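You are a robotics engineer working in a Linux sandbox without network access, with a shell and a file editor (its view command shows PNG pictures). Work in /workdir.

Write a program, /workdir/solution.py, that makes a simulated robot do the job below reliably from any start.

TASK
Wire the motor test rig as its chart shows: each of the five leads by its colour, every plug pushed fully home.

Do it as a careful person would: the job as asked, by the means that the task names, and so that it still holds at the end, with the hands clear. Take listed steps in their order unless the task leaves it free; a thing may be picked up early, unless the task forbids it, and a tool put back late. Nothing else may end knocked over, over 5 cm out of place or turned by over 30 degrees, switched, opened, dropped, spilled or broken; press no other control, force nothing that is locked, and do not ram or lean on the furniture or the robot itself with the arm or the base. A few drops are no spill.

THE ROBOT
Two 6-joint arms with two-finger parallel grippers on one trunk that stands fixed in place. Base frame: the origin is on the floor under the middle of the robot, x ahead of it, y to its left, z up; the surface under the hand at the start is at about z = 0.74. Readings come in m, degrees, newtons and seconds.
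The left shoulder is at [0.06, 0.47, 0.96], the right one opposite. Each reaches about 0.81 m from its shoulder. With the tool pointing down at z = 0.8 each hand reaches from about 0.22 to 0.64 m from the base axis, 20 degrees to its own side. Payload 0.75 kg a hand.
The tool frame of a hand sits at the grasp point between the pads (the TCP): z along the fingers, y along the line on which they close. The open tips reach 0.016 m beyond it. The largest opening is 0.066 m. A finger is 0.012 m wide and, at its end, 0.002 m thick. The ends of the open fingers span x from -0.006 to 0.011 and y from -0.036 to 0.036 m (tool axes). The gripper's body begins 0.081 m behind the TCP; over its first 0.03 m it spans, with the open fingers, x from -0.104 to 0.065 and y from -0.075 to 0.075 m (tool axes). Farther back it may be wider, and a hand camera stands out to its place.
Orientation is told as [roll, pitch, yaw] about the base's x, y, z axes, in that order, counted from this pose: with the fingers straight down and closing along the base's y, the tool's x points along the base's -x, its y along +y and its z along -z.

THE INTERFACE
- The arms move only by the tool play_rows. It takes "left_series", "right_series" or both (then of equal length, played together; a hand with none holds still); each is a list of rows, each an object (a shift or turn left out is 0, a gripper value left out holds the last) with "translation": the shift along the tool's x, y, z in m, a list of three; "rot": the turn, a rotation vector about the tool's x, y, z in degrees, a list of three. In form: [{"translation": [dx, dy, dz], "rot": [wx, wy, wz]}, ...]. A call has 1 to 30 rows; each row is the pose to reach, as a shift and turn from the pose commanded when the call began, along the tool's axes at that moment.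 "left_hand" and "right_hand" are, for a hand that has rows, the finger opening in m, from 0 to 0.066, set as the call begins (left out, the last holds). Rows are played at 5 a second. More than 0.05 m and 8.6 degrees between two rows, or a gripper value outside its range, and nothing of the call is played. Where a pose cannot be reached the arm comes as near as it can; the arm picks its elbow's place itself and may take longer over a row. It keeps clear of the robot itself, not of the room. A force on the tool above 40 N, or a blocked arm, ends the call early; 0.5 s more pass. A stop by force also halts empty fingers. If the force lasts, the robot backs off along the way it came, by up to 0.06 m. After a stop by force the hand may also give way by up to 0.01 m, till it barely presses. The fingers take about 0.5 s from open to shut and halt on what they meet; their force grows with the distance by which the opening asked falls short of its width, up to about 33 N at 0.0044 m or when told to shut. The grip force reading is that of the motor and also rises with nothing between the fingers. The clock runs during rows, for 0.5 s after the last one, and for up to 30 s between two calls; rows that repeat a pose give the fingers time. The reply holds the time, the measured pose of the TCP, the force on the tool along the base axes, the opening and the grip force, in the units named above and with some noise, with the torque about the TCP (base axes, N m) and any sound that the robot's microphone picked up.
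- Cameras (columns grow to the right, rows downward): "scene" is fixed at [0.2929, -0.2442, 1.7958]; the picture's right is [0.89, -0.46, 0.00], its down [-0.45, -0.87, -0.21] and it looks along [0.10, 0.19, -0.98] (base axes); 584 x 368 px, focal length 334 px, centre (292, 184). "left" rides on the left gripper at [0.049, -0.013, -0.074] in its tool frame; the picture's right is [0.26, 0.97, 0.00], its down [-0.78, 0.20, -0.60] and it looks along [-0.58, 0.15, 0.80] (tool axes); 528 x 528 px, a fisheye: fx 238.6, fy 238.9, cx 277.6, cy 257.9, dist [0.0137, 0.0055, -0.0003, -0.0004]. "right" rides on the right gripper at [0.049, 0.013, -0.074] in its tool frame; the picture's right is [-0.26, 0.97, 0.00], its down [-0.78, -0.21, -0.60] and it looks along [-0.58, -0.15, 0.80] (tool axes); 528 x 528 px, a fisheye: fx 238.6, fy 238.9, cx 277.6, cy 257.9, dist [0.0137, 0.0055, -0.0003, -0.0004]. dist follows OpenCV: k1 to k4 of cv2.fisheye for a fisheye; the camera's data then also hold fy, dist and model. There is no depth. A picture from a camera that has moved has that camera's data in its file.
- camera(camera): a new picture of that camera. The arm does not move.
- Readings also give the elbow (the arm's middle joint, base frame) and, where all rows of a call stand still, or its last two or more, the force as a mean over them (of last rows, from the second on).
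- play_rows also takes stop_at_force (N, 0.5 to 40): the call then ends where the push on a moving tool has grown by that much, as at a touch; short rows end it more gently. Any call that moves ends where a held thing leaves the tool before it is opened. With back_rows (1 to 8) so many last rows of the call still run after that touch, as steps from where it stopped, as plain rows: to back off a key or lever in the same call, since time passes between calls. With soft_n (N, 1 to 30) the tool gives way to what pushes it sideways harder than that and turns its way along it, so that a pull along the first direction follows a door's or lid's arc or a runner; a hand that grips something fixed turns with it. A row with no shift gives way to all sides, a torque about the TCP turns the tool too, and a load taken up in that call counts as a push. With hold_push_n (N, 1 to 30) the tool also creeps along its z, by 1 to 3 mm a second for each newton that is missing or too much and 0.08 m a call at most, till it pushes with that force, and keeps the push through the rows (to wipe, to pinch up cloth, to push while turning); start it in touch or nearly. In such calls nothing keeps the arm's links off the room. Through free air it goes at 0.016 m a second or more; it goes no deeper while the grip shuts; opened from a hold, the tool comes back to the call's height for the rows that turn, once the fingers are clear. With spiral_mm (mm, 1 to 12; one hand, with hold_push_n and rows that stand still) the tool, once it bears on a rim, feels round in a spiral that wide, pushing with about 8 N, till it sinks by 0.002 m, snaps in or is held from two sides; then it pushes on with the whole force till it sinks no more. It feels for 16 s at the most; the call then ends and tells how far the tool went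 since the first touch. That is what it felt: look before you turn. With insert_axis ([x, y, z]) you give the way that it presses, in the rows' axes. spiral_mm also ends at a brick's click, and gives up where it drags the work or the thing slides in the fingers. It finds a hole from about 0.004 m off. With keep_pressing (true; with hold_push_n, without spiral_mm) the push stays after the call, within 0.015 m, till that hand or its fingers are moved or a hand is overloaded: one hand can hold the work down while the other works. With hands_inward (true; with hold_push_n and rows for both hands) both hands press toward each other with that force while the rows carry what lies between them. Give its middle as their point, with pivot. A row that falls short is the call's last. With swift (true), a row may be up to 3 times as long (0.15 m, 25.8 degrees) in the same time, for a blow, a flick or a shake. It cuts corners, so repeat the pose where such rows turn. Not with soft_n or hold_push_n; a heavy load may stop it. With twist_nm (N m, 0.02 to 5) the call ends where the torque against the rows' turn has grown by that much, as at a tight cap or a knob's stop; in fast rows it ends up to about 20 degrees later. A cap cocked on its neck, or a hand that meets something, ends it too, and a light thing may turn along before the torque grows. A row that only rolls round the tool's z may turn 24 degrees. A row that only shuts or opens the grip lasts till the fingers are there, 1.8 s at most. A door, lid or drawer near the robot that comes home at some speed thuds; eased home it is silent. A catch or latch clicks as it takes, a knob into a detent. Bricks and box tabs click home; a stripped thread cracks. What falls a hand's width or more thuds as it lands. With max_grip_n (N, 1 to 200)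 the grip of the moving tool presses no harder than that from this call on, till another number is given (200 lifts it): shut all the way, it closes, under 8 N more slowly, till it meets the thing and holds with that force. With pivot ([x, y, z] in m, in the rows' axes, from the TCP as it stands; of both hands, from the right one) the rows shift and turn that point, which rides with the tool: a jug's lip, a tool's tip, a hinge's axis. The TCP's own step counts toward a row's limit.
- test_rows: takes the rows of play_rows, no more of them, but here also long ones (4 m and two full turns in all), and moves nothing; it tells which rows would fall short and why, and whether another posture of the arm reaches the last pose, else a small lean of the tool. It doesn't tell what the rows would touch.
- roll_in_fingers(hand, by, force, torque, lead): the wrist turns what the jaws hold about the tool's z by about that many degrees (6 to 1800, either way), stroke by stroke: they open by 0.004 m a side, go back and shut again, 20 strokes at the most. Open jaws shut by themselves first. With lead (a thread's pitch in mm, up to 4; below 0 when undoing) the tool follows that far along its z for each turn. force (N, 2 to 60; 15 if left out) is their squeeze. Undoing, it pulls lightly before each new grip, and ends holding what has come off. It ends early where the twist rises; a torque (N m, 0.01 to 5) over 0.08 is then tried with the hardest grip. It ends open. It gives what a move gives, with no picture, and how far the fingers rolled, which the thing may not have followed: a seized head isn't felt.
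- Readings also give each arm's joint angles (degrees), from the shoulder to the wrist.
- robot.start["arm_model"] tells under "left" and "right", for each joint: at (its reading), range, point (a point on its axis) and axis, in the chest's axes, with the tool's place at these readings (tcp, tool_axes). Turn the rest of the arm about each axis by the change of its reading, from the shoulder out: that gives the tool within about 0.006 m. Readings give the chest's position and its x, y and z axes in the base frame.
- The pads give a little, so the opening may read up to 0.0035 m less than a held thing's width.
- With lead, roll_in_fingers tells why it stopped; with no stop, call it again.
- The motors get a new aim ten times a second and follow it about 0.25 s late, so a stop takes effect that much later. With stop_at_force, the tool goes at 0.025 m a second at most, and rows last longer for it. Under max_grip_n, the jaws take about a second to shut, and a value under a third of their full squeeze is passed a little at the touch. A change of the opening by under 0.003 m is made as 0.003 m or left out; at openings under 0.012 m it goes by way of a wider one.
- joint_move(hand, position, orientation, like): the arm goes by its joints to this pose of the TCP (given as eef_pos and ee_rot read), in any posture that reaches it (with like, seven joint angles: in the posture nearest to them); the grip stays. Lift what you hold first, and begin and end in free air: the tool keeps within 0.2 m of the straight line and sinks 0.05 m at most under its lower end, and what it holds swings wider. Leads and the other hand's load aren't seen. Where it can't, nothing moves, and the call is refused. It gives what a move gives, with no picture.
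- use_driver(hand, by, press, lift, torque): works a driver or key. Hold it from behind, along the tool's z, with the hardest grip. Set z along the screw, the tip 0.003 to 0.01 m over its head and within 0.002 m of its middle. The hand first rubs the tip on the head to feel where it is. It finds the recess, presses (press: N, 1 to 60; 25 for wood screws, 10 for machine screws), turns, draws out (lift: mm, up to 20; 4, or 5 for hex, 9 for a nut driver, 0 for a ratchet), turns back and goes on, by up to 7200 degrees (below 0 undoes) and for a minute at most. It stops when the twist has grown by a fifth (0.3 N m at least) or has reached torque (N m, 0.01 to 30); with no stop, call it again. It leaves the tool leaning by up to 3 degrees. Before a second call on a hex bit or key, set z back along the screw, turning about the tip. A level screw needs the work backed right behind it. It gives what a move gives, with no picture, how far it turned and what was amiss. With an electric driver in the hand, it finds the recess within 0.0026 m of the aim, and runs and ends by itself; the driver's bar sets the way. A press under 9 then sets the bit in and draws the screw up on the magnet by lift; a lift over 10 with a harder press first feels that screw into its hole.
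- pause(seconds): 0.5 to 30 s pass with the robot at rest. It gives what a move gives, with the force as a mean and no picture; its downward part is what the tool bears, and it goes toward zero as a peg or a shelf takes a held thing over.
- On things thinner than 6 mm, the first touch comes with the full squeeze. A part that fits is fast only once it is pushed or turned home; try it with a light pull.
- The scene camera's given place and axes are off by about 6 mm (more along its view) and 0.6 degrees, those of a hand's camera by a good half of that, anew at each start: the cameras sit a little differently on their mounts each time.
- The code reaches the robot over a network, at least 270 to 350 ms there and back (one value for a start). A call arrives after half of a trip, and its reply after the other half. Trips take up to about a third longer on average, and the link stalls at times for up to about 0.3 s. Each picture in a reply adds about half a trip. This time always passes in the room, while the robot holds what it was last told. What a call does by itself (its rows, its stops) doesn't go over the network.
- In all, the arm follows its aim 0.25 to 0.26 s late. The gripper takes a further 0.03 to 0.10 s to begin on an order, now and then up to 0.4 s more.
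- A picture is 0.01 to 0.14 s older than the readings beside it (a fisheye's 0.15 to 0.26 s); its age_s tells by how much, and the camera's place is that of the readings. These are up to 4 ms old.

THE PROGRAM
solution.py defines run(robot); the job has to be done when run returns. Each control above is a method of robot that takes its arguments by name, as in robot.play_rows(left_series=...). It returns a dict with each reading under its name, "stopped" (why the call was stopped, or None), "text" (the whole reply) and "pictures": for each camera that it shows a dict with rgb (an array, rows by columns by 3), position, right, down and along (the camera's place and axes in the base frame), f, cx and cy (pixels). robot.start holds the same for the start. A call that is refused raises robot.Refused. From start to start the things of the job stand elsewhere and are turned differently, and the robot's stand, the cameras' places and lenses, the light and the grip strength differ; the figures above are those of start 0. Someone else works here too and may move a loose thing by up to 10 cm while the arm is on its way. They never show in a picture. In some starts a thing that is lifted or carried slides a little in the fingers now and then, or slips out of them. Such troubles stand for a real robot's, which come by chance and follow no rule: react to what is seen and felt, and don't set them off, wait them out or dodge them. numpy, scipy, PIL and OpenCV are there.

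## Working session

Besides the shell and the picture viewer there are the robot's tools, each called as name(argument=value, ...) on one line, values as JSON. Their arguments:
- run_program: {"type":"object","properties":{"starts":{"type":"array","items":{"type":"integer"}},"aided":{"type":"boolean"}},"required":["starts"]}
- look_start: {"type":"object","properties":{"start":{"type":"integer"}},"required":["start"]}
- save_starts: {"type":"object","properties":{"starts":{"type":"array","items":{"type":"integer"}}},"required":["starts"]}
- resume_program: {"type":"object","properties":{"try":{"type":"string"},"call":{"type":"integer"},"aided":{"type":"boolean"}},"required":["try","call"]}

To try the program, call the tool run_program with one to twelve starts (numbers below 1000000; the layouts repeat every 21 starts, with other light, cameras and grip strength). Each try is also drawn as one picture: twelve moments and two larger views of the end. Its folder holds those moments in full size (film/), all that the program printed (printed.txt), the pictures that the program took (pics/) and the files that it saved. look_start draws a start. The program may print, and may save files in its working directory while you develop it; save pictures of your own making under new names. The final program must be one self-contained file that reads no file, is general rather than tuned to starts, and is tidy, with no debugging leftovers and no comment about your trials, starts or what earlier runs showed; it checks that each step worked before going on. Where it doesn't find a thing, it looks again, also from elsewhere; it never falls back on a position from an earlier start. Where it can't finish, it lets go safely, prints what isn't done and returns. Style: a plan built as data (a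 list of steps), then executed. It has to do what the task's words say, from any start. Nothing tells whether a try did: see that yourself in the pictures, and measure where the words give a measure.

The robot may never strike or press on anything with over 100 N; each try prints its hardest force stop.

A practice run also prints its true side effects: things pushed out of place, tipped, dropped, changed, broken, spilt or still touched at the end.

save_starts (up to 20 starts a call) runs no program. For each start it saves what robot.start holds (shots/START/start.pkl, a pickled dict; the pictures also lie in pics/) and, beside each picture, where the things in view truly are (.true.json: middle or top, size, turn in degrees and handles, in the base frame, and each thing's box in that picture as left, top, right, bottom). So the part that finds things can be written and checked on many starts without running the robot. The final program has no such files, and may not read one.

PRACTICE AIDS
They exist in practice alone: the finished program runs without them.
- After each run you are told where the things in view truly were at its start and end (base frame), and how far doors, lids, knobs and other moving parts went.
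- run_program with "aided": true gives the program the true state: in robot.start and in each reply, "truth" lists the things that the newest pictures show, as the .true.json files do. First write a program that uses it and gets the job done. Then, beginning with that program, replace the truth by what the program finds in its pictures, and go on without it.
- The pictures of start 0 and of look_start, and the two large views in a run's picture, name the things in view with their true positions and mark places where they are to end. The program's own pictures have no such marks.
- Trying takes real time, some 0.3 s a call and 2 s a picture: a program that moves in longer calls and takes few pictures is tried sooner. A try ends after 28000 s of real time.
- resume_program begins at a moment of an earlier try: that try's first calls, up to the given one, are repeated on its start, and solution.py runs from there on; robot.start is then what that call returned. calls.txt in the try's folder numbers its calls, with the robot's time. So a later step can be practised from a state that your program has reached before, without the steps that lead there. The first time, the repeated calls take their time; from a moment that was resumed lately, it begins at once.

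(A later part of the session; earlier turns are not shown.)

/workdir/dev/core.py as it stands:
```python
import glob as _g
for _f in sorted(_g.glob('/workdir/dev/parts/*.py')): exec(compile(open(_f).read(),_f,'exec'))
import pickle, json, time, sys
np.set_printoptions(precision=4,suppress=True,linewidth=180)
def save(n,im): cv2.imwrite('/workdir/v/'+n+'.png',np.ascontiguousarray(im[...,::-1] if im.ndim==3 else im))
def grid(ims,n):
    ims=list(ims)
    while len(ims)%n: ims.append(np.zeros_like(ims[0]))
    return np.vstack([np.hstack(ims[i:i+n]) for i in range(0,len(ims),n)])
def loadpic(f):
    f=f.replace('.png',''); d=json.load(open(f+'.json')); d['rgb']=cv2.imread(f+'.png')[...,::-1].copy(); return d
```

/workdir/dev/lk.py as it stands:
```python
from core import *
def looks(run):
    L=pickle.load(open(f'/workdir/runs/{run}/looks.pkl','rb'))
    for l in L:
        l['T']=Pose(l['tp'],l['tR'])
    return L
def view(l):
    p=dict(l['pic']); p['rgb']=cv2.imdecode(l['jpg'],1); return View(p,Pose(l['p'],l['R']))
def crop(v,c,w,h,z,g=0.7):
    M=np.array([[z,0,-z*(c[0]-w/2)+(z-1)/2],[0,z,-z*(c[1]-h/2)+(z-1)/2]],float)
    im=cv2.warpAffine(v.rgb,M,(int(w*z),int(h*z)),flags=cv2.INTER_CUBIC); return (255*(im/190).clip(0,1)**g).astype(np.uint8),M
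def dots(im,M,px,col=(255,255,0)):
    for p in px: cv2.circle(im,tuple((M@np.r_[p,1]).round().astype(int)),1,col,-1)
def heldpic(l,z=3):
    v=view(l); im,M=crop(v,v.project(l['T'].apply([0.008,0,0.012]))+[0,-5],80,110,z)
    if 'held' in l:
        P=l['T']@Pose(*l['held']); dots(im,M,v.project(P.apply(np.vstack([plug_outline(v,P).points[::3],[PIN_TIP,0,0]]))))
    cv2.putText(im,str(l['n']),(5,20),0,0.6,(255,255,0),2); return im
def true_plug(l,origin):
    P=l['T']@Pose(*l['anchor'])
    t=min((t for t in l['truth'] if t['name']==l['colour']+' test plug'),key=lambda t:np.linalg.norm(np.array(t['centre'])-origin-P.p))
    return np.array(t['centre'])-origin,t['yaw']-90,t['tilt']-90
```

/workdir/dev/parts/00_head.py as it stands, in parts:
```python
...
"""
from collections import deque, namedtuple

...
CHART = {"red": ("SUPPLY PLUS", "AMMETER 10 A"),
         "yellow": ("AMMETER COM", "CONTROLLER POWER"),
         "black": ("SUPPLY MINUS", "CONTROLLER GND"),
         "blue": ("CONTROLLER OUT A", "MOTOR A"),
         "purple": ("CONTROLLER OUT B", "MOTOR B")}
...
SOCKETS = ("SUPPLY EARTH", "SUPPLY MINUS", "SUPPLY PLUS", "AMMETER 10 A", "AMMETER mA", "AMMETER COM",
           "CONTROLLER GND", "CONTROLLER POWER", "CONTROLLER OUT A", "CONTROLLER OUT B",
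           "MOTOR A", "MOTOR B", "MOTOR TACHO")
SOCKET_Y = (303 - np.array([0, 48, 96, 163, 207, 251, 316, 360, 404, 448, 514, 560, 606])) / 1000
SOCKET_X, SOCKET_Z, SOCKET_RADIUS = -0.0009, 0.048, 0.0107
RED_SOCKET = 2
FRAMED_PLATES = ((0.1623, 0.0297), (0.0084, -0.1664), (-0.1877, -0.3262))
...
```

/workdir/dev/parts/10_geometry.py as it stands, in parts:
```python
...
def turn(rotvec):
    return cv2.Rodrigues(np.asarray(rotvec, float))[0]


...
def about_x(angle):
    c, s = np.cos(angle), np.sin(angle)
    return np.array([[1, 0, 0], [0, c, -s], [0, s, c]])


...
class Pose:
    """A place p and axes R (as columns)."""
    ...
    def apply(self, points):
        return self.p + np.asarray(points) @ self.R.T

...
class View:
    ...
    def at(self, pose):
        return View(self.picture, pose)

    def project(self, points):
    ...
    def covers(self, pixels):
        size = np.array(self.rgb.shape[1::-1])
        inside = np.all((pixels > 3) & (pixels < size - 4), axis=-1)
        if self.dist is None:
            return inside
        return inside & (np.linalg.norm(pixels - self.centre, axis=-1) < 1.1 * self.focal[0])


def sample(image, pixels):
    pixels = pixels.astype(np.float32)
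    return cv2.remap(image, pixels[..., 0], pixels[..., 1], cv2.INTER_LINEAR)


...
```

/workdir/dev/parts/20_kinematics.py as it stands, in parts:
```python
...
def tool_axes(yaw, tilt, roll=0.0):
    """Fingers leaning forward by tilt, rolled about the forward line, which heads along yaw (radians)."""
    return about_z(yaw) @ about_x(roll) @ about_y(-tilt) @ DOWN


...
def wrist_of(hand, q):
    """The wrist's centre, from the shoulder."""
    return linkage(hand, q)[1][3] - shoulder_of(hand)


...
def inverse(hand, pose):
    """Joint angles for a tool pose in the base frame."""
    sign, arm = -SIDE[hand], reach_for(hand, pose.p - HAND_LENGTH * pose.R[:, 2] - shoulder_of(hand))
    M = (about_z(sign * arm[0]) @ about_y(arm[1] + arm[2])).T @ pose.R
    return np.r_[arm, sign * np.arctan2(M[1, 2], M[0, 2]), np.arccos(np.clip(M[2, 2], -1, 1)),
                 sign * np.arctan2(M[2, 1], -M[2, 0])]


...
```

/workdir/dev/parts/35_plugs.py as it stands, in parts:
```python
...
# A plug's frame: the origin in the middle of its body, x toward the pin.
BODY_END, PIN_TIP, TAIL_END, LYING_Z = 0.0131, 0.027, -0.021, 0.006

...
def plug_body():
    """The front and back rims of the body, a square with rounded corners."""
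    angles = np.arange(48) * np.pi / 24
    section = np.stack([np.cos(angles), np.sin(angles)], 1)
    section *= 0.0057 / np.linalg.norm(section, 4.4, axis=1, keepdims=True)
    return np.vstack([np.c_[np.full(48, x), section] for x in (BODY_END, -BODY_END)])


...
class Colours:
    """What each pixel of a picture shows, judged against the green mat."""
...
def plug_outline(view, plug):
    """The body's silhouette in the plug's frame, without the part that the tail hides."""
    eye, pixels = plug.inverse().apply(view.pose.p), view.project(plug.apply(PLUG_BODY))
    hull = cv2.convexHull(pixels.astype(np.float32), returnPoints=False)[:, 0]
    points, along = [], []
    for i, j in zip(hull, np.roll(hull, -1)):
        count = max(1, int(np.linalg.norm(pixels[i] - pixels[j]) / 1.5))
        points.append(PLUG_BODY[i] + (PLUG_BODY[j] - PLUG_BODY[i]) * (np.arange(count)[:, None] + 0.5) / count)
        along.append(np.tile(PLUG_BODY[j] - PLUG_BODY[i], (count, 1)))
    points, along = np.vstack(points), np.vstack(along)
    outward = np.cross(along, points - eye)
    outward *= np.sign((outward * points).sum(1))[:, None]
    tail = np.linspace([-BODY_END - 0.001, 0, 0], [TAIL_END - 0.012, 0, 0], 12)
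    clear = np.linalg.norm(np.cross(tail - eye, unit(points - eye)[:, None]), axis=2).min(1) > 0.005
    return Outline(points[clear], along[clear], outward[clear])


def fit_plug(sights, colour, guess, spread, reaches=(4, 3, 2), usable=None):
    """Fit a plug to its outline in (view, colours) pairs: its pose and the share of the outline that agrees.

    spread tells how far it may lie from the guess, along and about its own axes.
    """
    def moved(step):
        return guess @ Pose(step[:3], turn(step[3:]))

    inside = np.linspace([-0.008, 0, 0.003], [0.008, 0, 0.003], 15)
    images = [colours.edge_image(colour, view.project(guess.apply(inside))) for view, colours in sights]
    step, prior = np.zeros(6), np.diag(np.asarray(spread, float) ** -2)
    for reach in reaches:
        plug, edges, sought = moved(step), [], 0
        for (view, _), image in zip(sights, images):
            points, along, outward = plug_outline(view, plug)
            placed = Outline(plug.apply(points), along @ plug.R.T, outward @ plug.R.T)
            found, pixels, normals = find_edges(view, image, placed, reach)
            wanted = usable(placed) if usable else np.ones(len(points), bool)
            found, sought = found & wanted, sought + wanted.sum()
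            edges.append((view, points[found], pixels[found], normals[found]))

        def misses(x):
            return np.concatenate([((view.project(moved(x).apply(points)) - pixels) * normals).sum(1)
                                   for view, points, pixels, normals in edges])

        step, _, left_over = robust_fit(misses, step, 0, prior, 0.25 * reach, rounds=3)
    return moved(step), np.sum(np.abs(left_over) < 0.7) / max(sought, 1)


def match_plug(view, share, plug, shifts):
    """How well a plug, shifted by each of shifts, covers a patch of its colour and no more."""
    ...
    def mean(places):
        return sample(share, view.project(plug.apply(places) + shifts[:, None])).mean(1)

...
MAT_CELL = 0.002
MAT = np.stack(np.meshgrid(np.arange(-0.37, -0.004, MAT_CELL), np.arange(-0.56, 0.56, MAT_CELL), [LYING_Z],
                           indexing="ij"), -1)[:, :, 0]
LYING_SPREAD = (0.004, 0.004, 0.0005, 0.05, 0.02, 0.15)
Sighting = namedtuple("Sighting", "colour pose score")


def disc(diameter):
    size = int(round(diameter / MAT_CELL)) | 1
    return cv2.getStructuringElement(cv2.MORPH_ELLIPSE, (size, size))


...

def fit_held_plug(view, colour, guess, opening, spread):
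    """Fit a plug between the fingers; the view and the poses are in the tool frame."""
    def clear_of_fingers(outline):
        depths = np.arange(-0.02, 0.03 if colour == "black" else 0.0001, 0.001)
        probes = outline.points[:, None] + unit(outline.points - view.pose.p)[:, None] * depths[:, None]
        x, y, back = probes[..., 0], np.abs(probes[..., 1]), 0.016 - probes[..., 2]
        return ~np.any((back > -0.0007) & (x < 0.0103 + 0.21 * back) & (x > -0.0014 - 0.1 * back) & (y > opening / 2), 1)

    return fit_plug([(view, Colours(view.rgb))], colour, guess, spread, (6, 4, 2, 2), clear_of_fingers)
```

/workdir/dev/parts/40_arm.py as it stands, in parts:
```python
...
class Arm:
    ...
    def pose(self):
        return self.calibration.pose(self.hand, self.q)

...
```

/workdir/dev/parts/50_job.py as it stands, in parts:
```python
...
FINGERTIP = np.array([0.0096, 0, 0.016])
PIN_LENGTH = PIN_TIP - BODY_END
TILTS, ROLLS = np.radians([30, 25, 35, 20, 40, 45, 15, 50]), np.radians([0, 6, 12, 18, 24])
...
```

View /workdir/v/a.png

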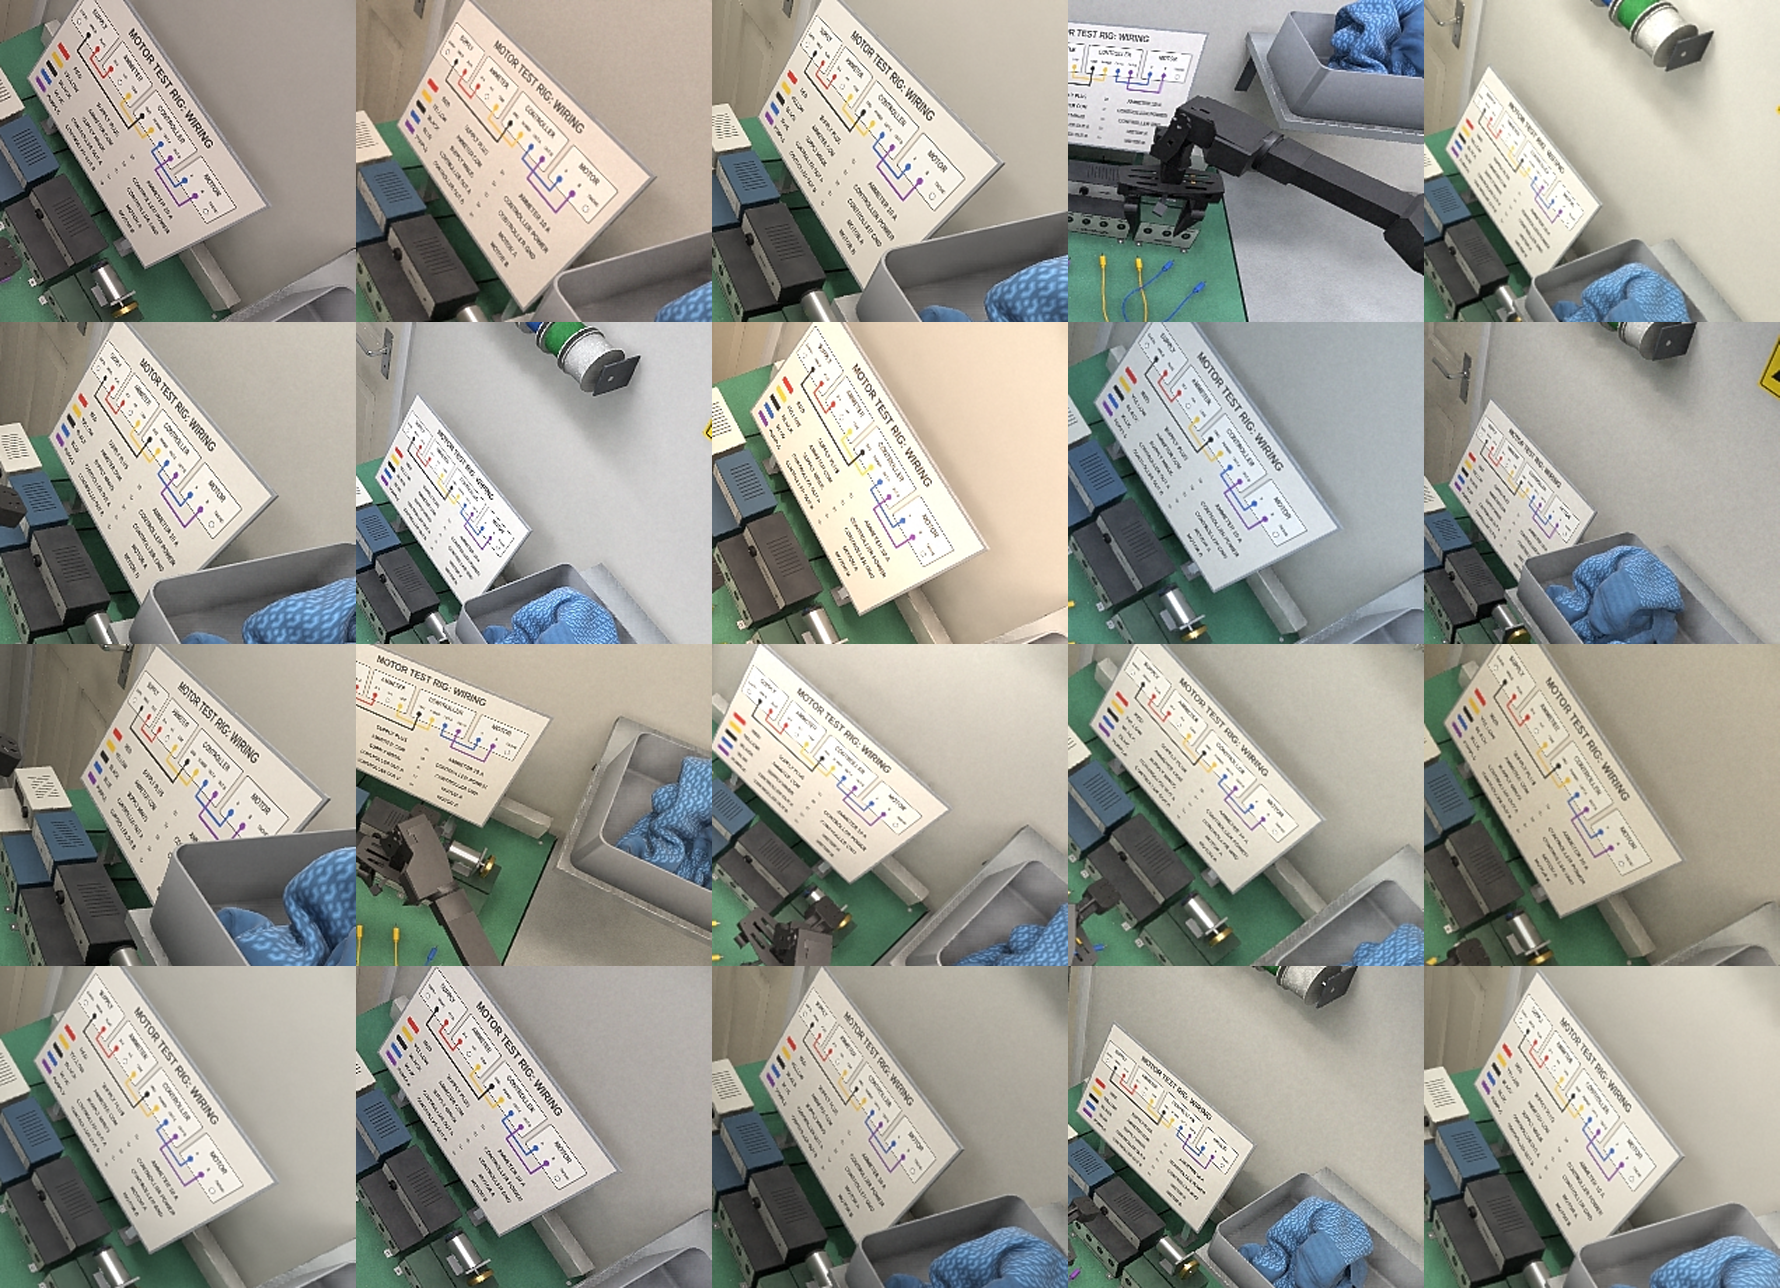

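```bash
cd /workdir/dev; cp -r parts parts_v1; python - <<'E'
import re
def sub(f,a,b):
    s=open(f).read(); assert s.count(a)==1,(f,a,s.count(a)); open(f,'w').write(s.replace(a,b))
f='parts/00_head.py'
sub(f,'from collections import deque, namedtuple','from collections import Counter, deque, namedtuple')
sub(f,'SOCKET_Y = (303','WIRING = {SOCKETS.index(name): colour for colour, names in CHART.items() for name in names}\nSOCKET_Y = (303')
sub(f,'RED_SOCKET = 2','HOLE_Z, RED_SOCKET = 0.0484, 2')
f='parts/35_plugs.py'
sub(f,'= 0.0131, 0.027, -0.021, 0.006','= 0.0133, 0.027, -0.021, 0.006\nPIN_LENGTH = PIN_TIP - BODY_END')
sub(f,'section *= 0.0057 / np.linalg.norm(section, 4.4,','section *= 0.006 / np.linalg.norm(section, 3.6,')
sub(f,'[TAIL_END - 0.012, 0, 0], 12)','[TAIL_END - 0.007, 0, 0], 12)')
sub(f,'.min(1) > 0.005','.min(1) > 0.0045')
sub(f,'''    spread tells how far it may lie from the guess, along and about its own axes.
''','''    spread tells how far it may lie from the guess, along and about its own axes. A seventh
    unknown is the fraction of a pixel by which its colour bleeds outward.
''')
sub(f,'turn(step[3:]))','turn(step[3:6]))')
sub(f,'step, prior = np.zeros(6), np.diag(np.asarray(spread, float) ** -2)','step, prior = np.zeros(7), np.diag(np.r_[spread, 0.15] ** -2)')
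sub(f,'''            return np.concatenate([((view.project(moved(x).apply(points)) - pixels) * normals).sum(1)
                                   for view, points, pixels, normals in edges])''','''            return x[6] + np.concatenate([((view.project(moved(x).apply(points)) - pixels) * normals).sum(1)
                                          for view, points, pixels, normals in edges])''')
sub(f,'def fit_held_plug(view, colour, guess, opening, spread):','def fit_held_plug(view, colour, guess, opening):')
sub(f,'''    return fit_plug([(view, Colours(view.rgb))], colour, guess, spread, (6, 4, 2, 2), clear_of_fingers)''',
'''    return fit_plug([(view, Colours(view.rgb))], colour, guess, HELD_SPREAD, (7, 5, 3, 2, 2), clear_of_fingers)


def plug_at(socket, depth, roll=0.0):
    """A plug in line with a socket, its pin this deep inside."""
    return Pose([SOCKET_X - PIN_TIP + depth, SOCKET_Y[socket], HOLE_Z], about_x(roll))


def pin_depth(view, colours, socket):
    """How deep a plug of the chart's colour sits in a socket; None if none shows there."""
    colour, depths = WIRING[socket], np.arange(0.003, PIN_LENGTH + 0.002, 0.001)
    share = colours.share[colour].astype(np.float32)
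    scores = match_plug(view, share, plug_at(socket, 0), depths[:, None] * [1, 0, 0])
    plug, agreement = fit_plug([(view, colours)], colour, plug_at(socket, depths[scores.argmax()]), SEATED_SPREAD)
    return plug.p[0] + PIN_TIP - SOCKET_X if scores.max() > 0.3 and agreement > 0.25 else None
''')
sub(f,'LYING_SPREAD = (0.004, 0.004, 0.0005, 0.05, 0.02, 0.15)','''LYING_SPREAD = (0.004, 0.004, 0.0005, 0.05, 0.02, 0.15)
CLOSE_SPREAD = (0.004, 0.004, 0.0015, 0.1, 0.06, 0.1)
HELD_SPREAD = (0.0012, 0.0004, 0.001, 0.005, 0.09, 0.005)
SEATED_SPREAD = (0.003, 0.0008, 0.0006, 0.2, 0.02, 0.02)''')
E
cat > t16.py <<'E'
from lk import *
L=looks('008_start2'); O=np.array([0.543,0.022,0.7396]); groups={}
for l in L:
    if 'held' in l: groups.setdefault(tuple(l['anchor'][0]),[]).append(l)
allr=[]
for g in groups.values():
    rows=[]
    for l in g[:3]:
        c,yaw,pitch=true_plug(l,O); v=view(l); A=Pose(*l['anchor'])
        h,ag=fit_held_plug(v.at(l['T'].inverse()@v.pose),l['colour'],A,l['opening']); H=l['T']@h
        ph=np.degrees(np.arcsin(H.R[2,0])); rows.append(np.r_[(H.p-c)*1000,ph-pitch,(H.p[2]-c[2])*1000+27*np.radians(ph-pitch),ag,(A.inverse()@h).p[[0,2]]*1000])
    rows=np.array(rows); allr+=list(rows); print(g[0]['n'],g[0]['hand'][0],g[0]['colour'][:3],rows.mean(0).round(1),rows[:,4].round(1))
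print(np.median(allr,0))
E
sed -i 's/^PIN_LENGTH = PIN_TIP - BODY_END$//' parts/50_job.py; python t16.py
```

```text
32 l red [  0.5  -0.8   4.8 -17.1  -3.2   0.1   0.4  -1.2] [-3.2]
43 l red [-1.4 -0.1  1.1 -5.9 -1.7  0.6 -1.6 -1.7] [-1.9 -0.3 -2.8]
126 l yel [ 0.9 -0.1 -0.  -0.7 -0.4  0.7 -0.1 -0.1] [-0.4]
149 r yel [-0.2  0.2  0.   0.6  0.3  0.8  0.3 -0.1] [ 0.8 -0.4  0.5]
215 l bla [ 1.3 -0.4 -0.7 -0.7 -1.   0.6 -0.1 -0.6] [-1.]
236 l bla [ 1.9  0.1 -0.5  2.6  0.7  0.5 -0.5  0.4] [-1.3  4.1 -0.7]
272 r blu [ 0.3  0.3 -0.1  0.2  0.   0.9  0.1  0.7] [-0.3  0.4 -0.1]
339 r blu [ 0.5  0.3  0.1  0.8  0.4  0.8 -0.3  1. ] [0.8 0.1 0.3]
405 r pur [-0.2  0.7  0.1 -0.1  0.1  0.6 -0.1  0.7] [ 0.2  0.4 -0.4]
472 r pur [-1.2  0.4  1.2 -0.1  1.1  0.8 -0.1  0.4] [0.6 1.4 1.3]
538 l red [ 0.1 -0.3 -0.1 -0.4 -0.3  0.5 -0.7 -0.5] [-0.  -0.6]
566 l red [ 0.2  0.4 -0.4  0.2 -0.3  0.5 -0.6 -0.2] [-0.3]
590 r yel [-0.6  0.2  0.5 -0.2  0.4  0.8  0.5 -0. ] [-0.1  0.1  1.2]
673 r blu [-0.3  0.1  0.1  0.5  0.3  0.8  0.5  0.1] [-0.1  0.5  0.6]
738 r blu [ 0.1  0.2  0.2  0.   0.2  0.8 -0.   0.3] [-0.1  0.7  0.1]
808 r pur [-0.8  0.5  0.1  0.1  0.2  0.7 -0.   0.5] [-0.3  1.1 -0.3]
877 r pur [-2.3  0.8  1.8  0.8  2.2  0.5 -1.3  0.8] [1.  2.3 3.2]
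947 r yel [-0.1  0.2  0.4 -0.1  0.3  0.8  0.5  0.8] [0.1 0.5 0.4]
1031 r blu [ 0.4  0.6 -0.   0.9  0.4  0.8  0.5  1.4] [-0.2  1.1  0.3]
1111 r blu [-0.6  0.4  0.7 -0.1  0.6  0.8  0.9  1.2] [0.9 0.7 0.2]
1176 r pur [-1.9  0.5  1.2 -0.3  1.1  0.7 -0.  -0.4] [0.3 0.6 2.4]
1246 r yel [-5.8 -0.1 -2.9 10.9  2.2  0.3 -0.2  1.8] [2.2]
1276 r blu [-0.6  0.2  0.1 -0.6 -0.2  0.8 -0.9  0.5] [-0.2 -0.1 -0.2]
1341 r blu [ 0.3  0.3  0.6 -0.2  0.5  0.9 -0.1  0.8] [0.1 0.7 0.7]
1408 r pur [-2.   0.6  1.6 -0.1  1.5  0.7 -0.2  0. ] [1.1 1.6 1.8]
[-0.191   0.3166  0.3449 -0.082   0.3165  0.7766 -0.1216  0.4312]
```

```bash
cd /workdir/dev; cat > t17.py <<'E'
from lk import *
L=looks('008_start2'); ims=[]
l=[l for l in L if l['n']==109][0]; v=view(l); mount=l['T'].inverse()@v.pose
dark=np.min([Colours(view(k).rgb).share['black'] for k in L if k['n'] in (109,111,113,115)],0)>0.5
dark=cv2.dilate(np.uint8(dark),np.ones((9,9)))
ims.append(np.where(dark[...,None],v.rgb//2+np.uint8([100,0,0]),v.rgb))
def cover(views):
    tot=np.zeros(MAT.shape[:2])
    for x,y,z,yaw,tilt in views:
        w=v.at(Pose([x,-y,z],tool_axes(np.radians(-yaw),np.radians(tilt)))@mount); px=w.project(MAT); off=MAT-w.pose.p
        ok=w.covers(px)&(np.hypot(off[...,0],off[...,1])<-1.5*off[...,2])&(sample(dark,px)==0)
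        tot+=cv2.erode(np.uint8(ok),disc(0.04),borderValue=1)
    im=cv2.applyColorMap(np.uint8(tot*80),cv2.COLORMAP_HOT)[::-1,::-1,::-1].copy()
    for x in (-0.04,-0.17): im[int(len(im)-1-(x+0.37)/MAT_CELL)]=(0,255,0)
    for y in (0,-0.2,-0.4): im[:,int(559-(y+0.56)/MAT_CELL)]=(0,255,255)
    return im[:,-528:]
sets=[((-0.03, 0.1, 0.18, -10, 36), (-0.06, 0.3, 0.18, 0, 25)),((-0.16,0.06,0.15,0,15),(-0.16,0.2,0.15,0,10),(-0.16,0.34,0.15,0,10)),((-0.1,0.1,0.13,0,15),(-0.1,0.3,0.14,0,5)),((-0.12,0.08,0.14,0,15),(-0.1,0.21,0.14,0,5),(-0.1,0.34,0.14,0,5))]
C=np.vstack([cover(s) for s in sets]); save('a',np.hstack([np.vstack([ims[0],np.zeros((len(C)-528,528,3),np.uint8)]),C]))
for rig in ((0.555,0.11),(0.555,-0.11),(0.49,0.11)):
    print(rig,[[round(np.linalg.norm(wrist_of('right',inverse('right',Pose([rig[0]+x,rig[1]-y,0.74+z],tool_axes(np.radians(-yaw),np.radians(t)))))),3) for x,y,z,yaw,t in s] for s in sets])
E
python t17.py | sed 's/np.float64//g'
```

```text
(0.555, 0.11) [[(0.59), (0.47)], [(0.605), (0.501), (0.405)], [(0.599), (0.485)], [(0.606), (0.542), (0.463)]]
(0.555, -0.11) [[(0.441), (0.383)], [(0.431), (0.363), (0.327)], [(0.443), (0.4)], [(0.442), (0.423), (0.396)]]
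(0.49, 0.11) [[(0.554), (0.424)], [(0.577), (0.465), (0.359)], [(0.564), (0.436)], [(0.574), (0.499), (0.412)]]
```

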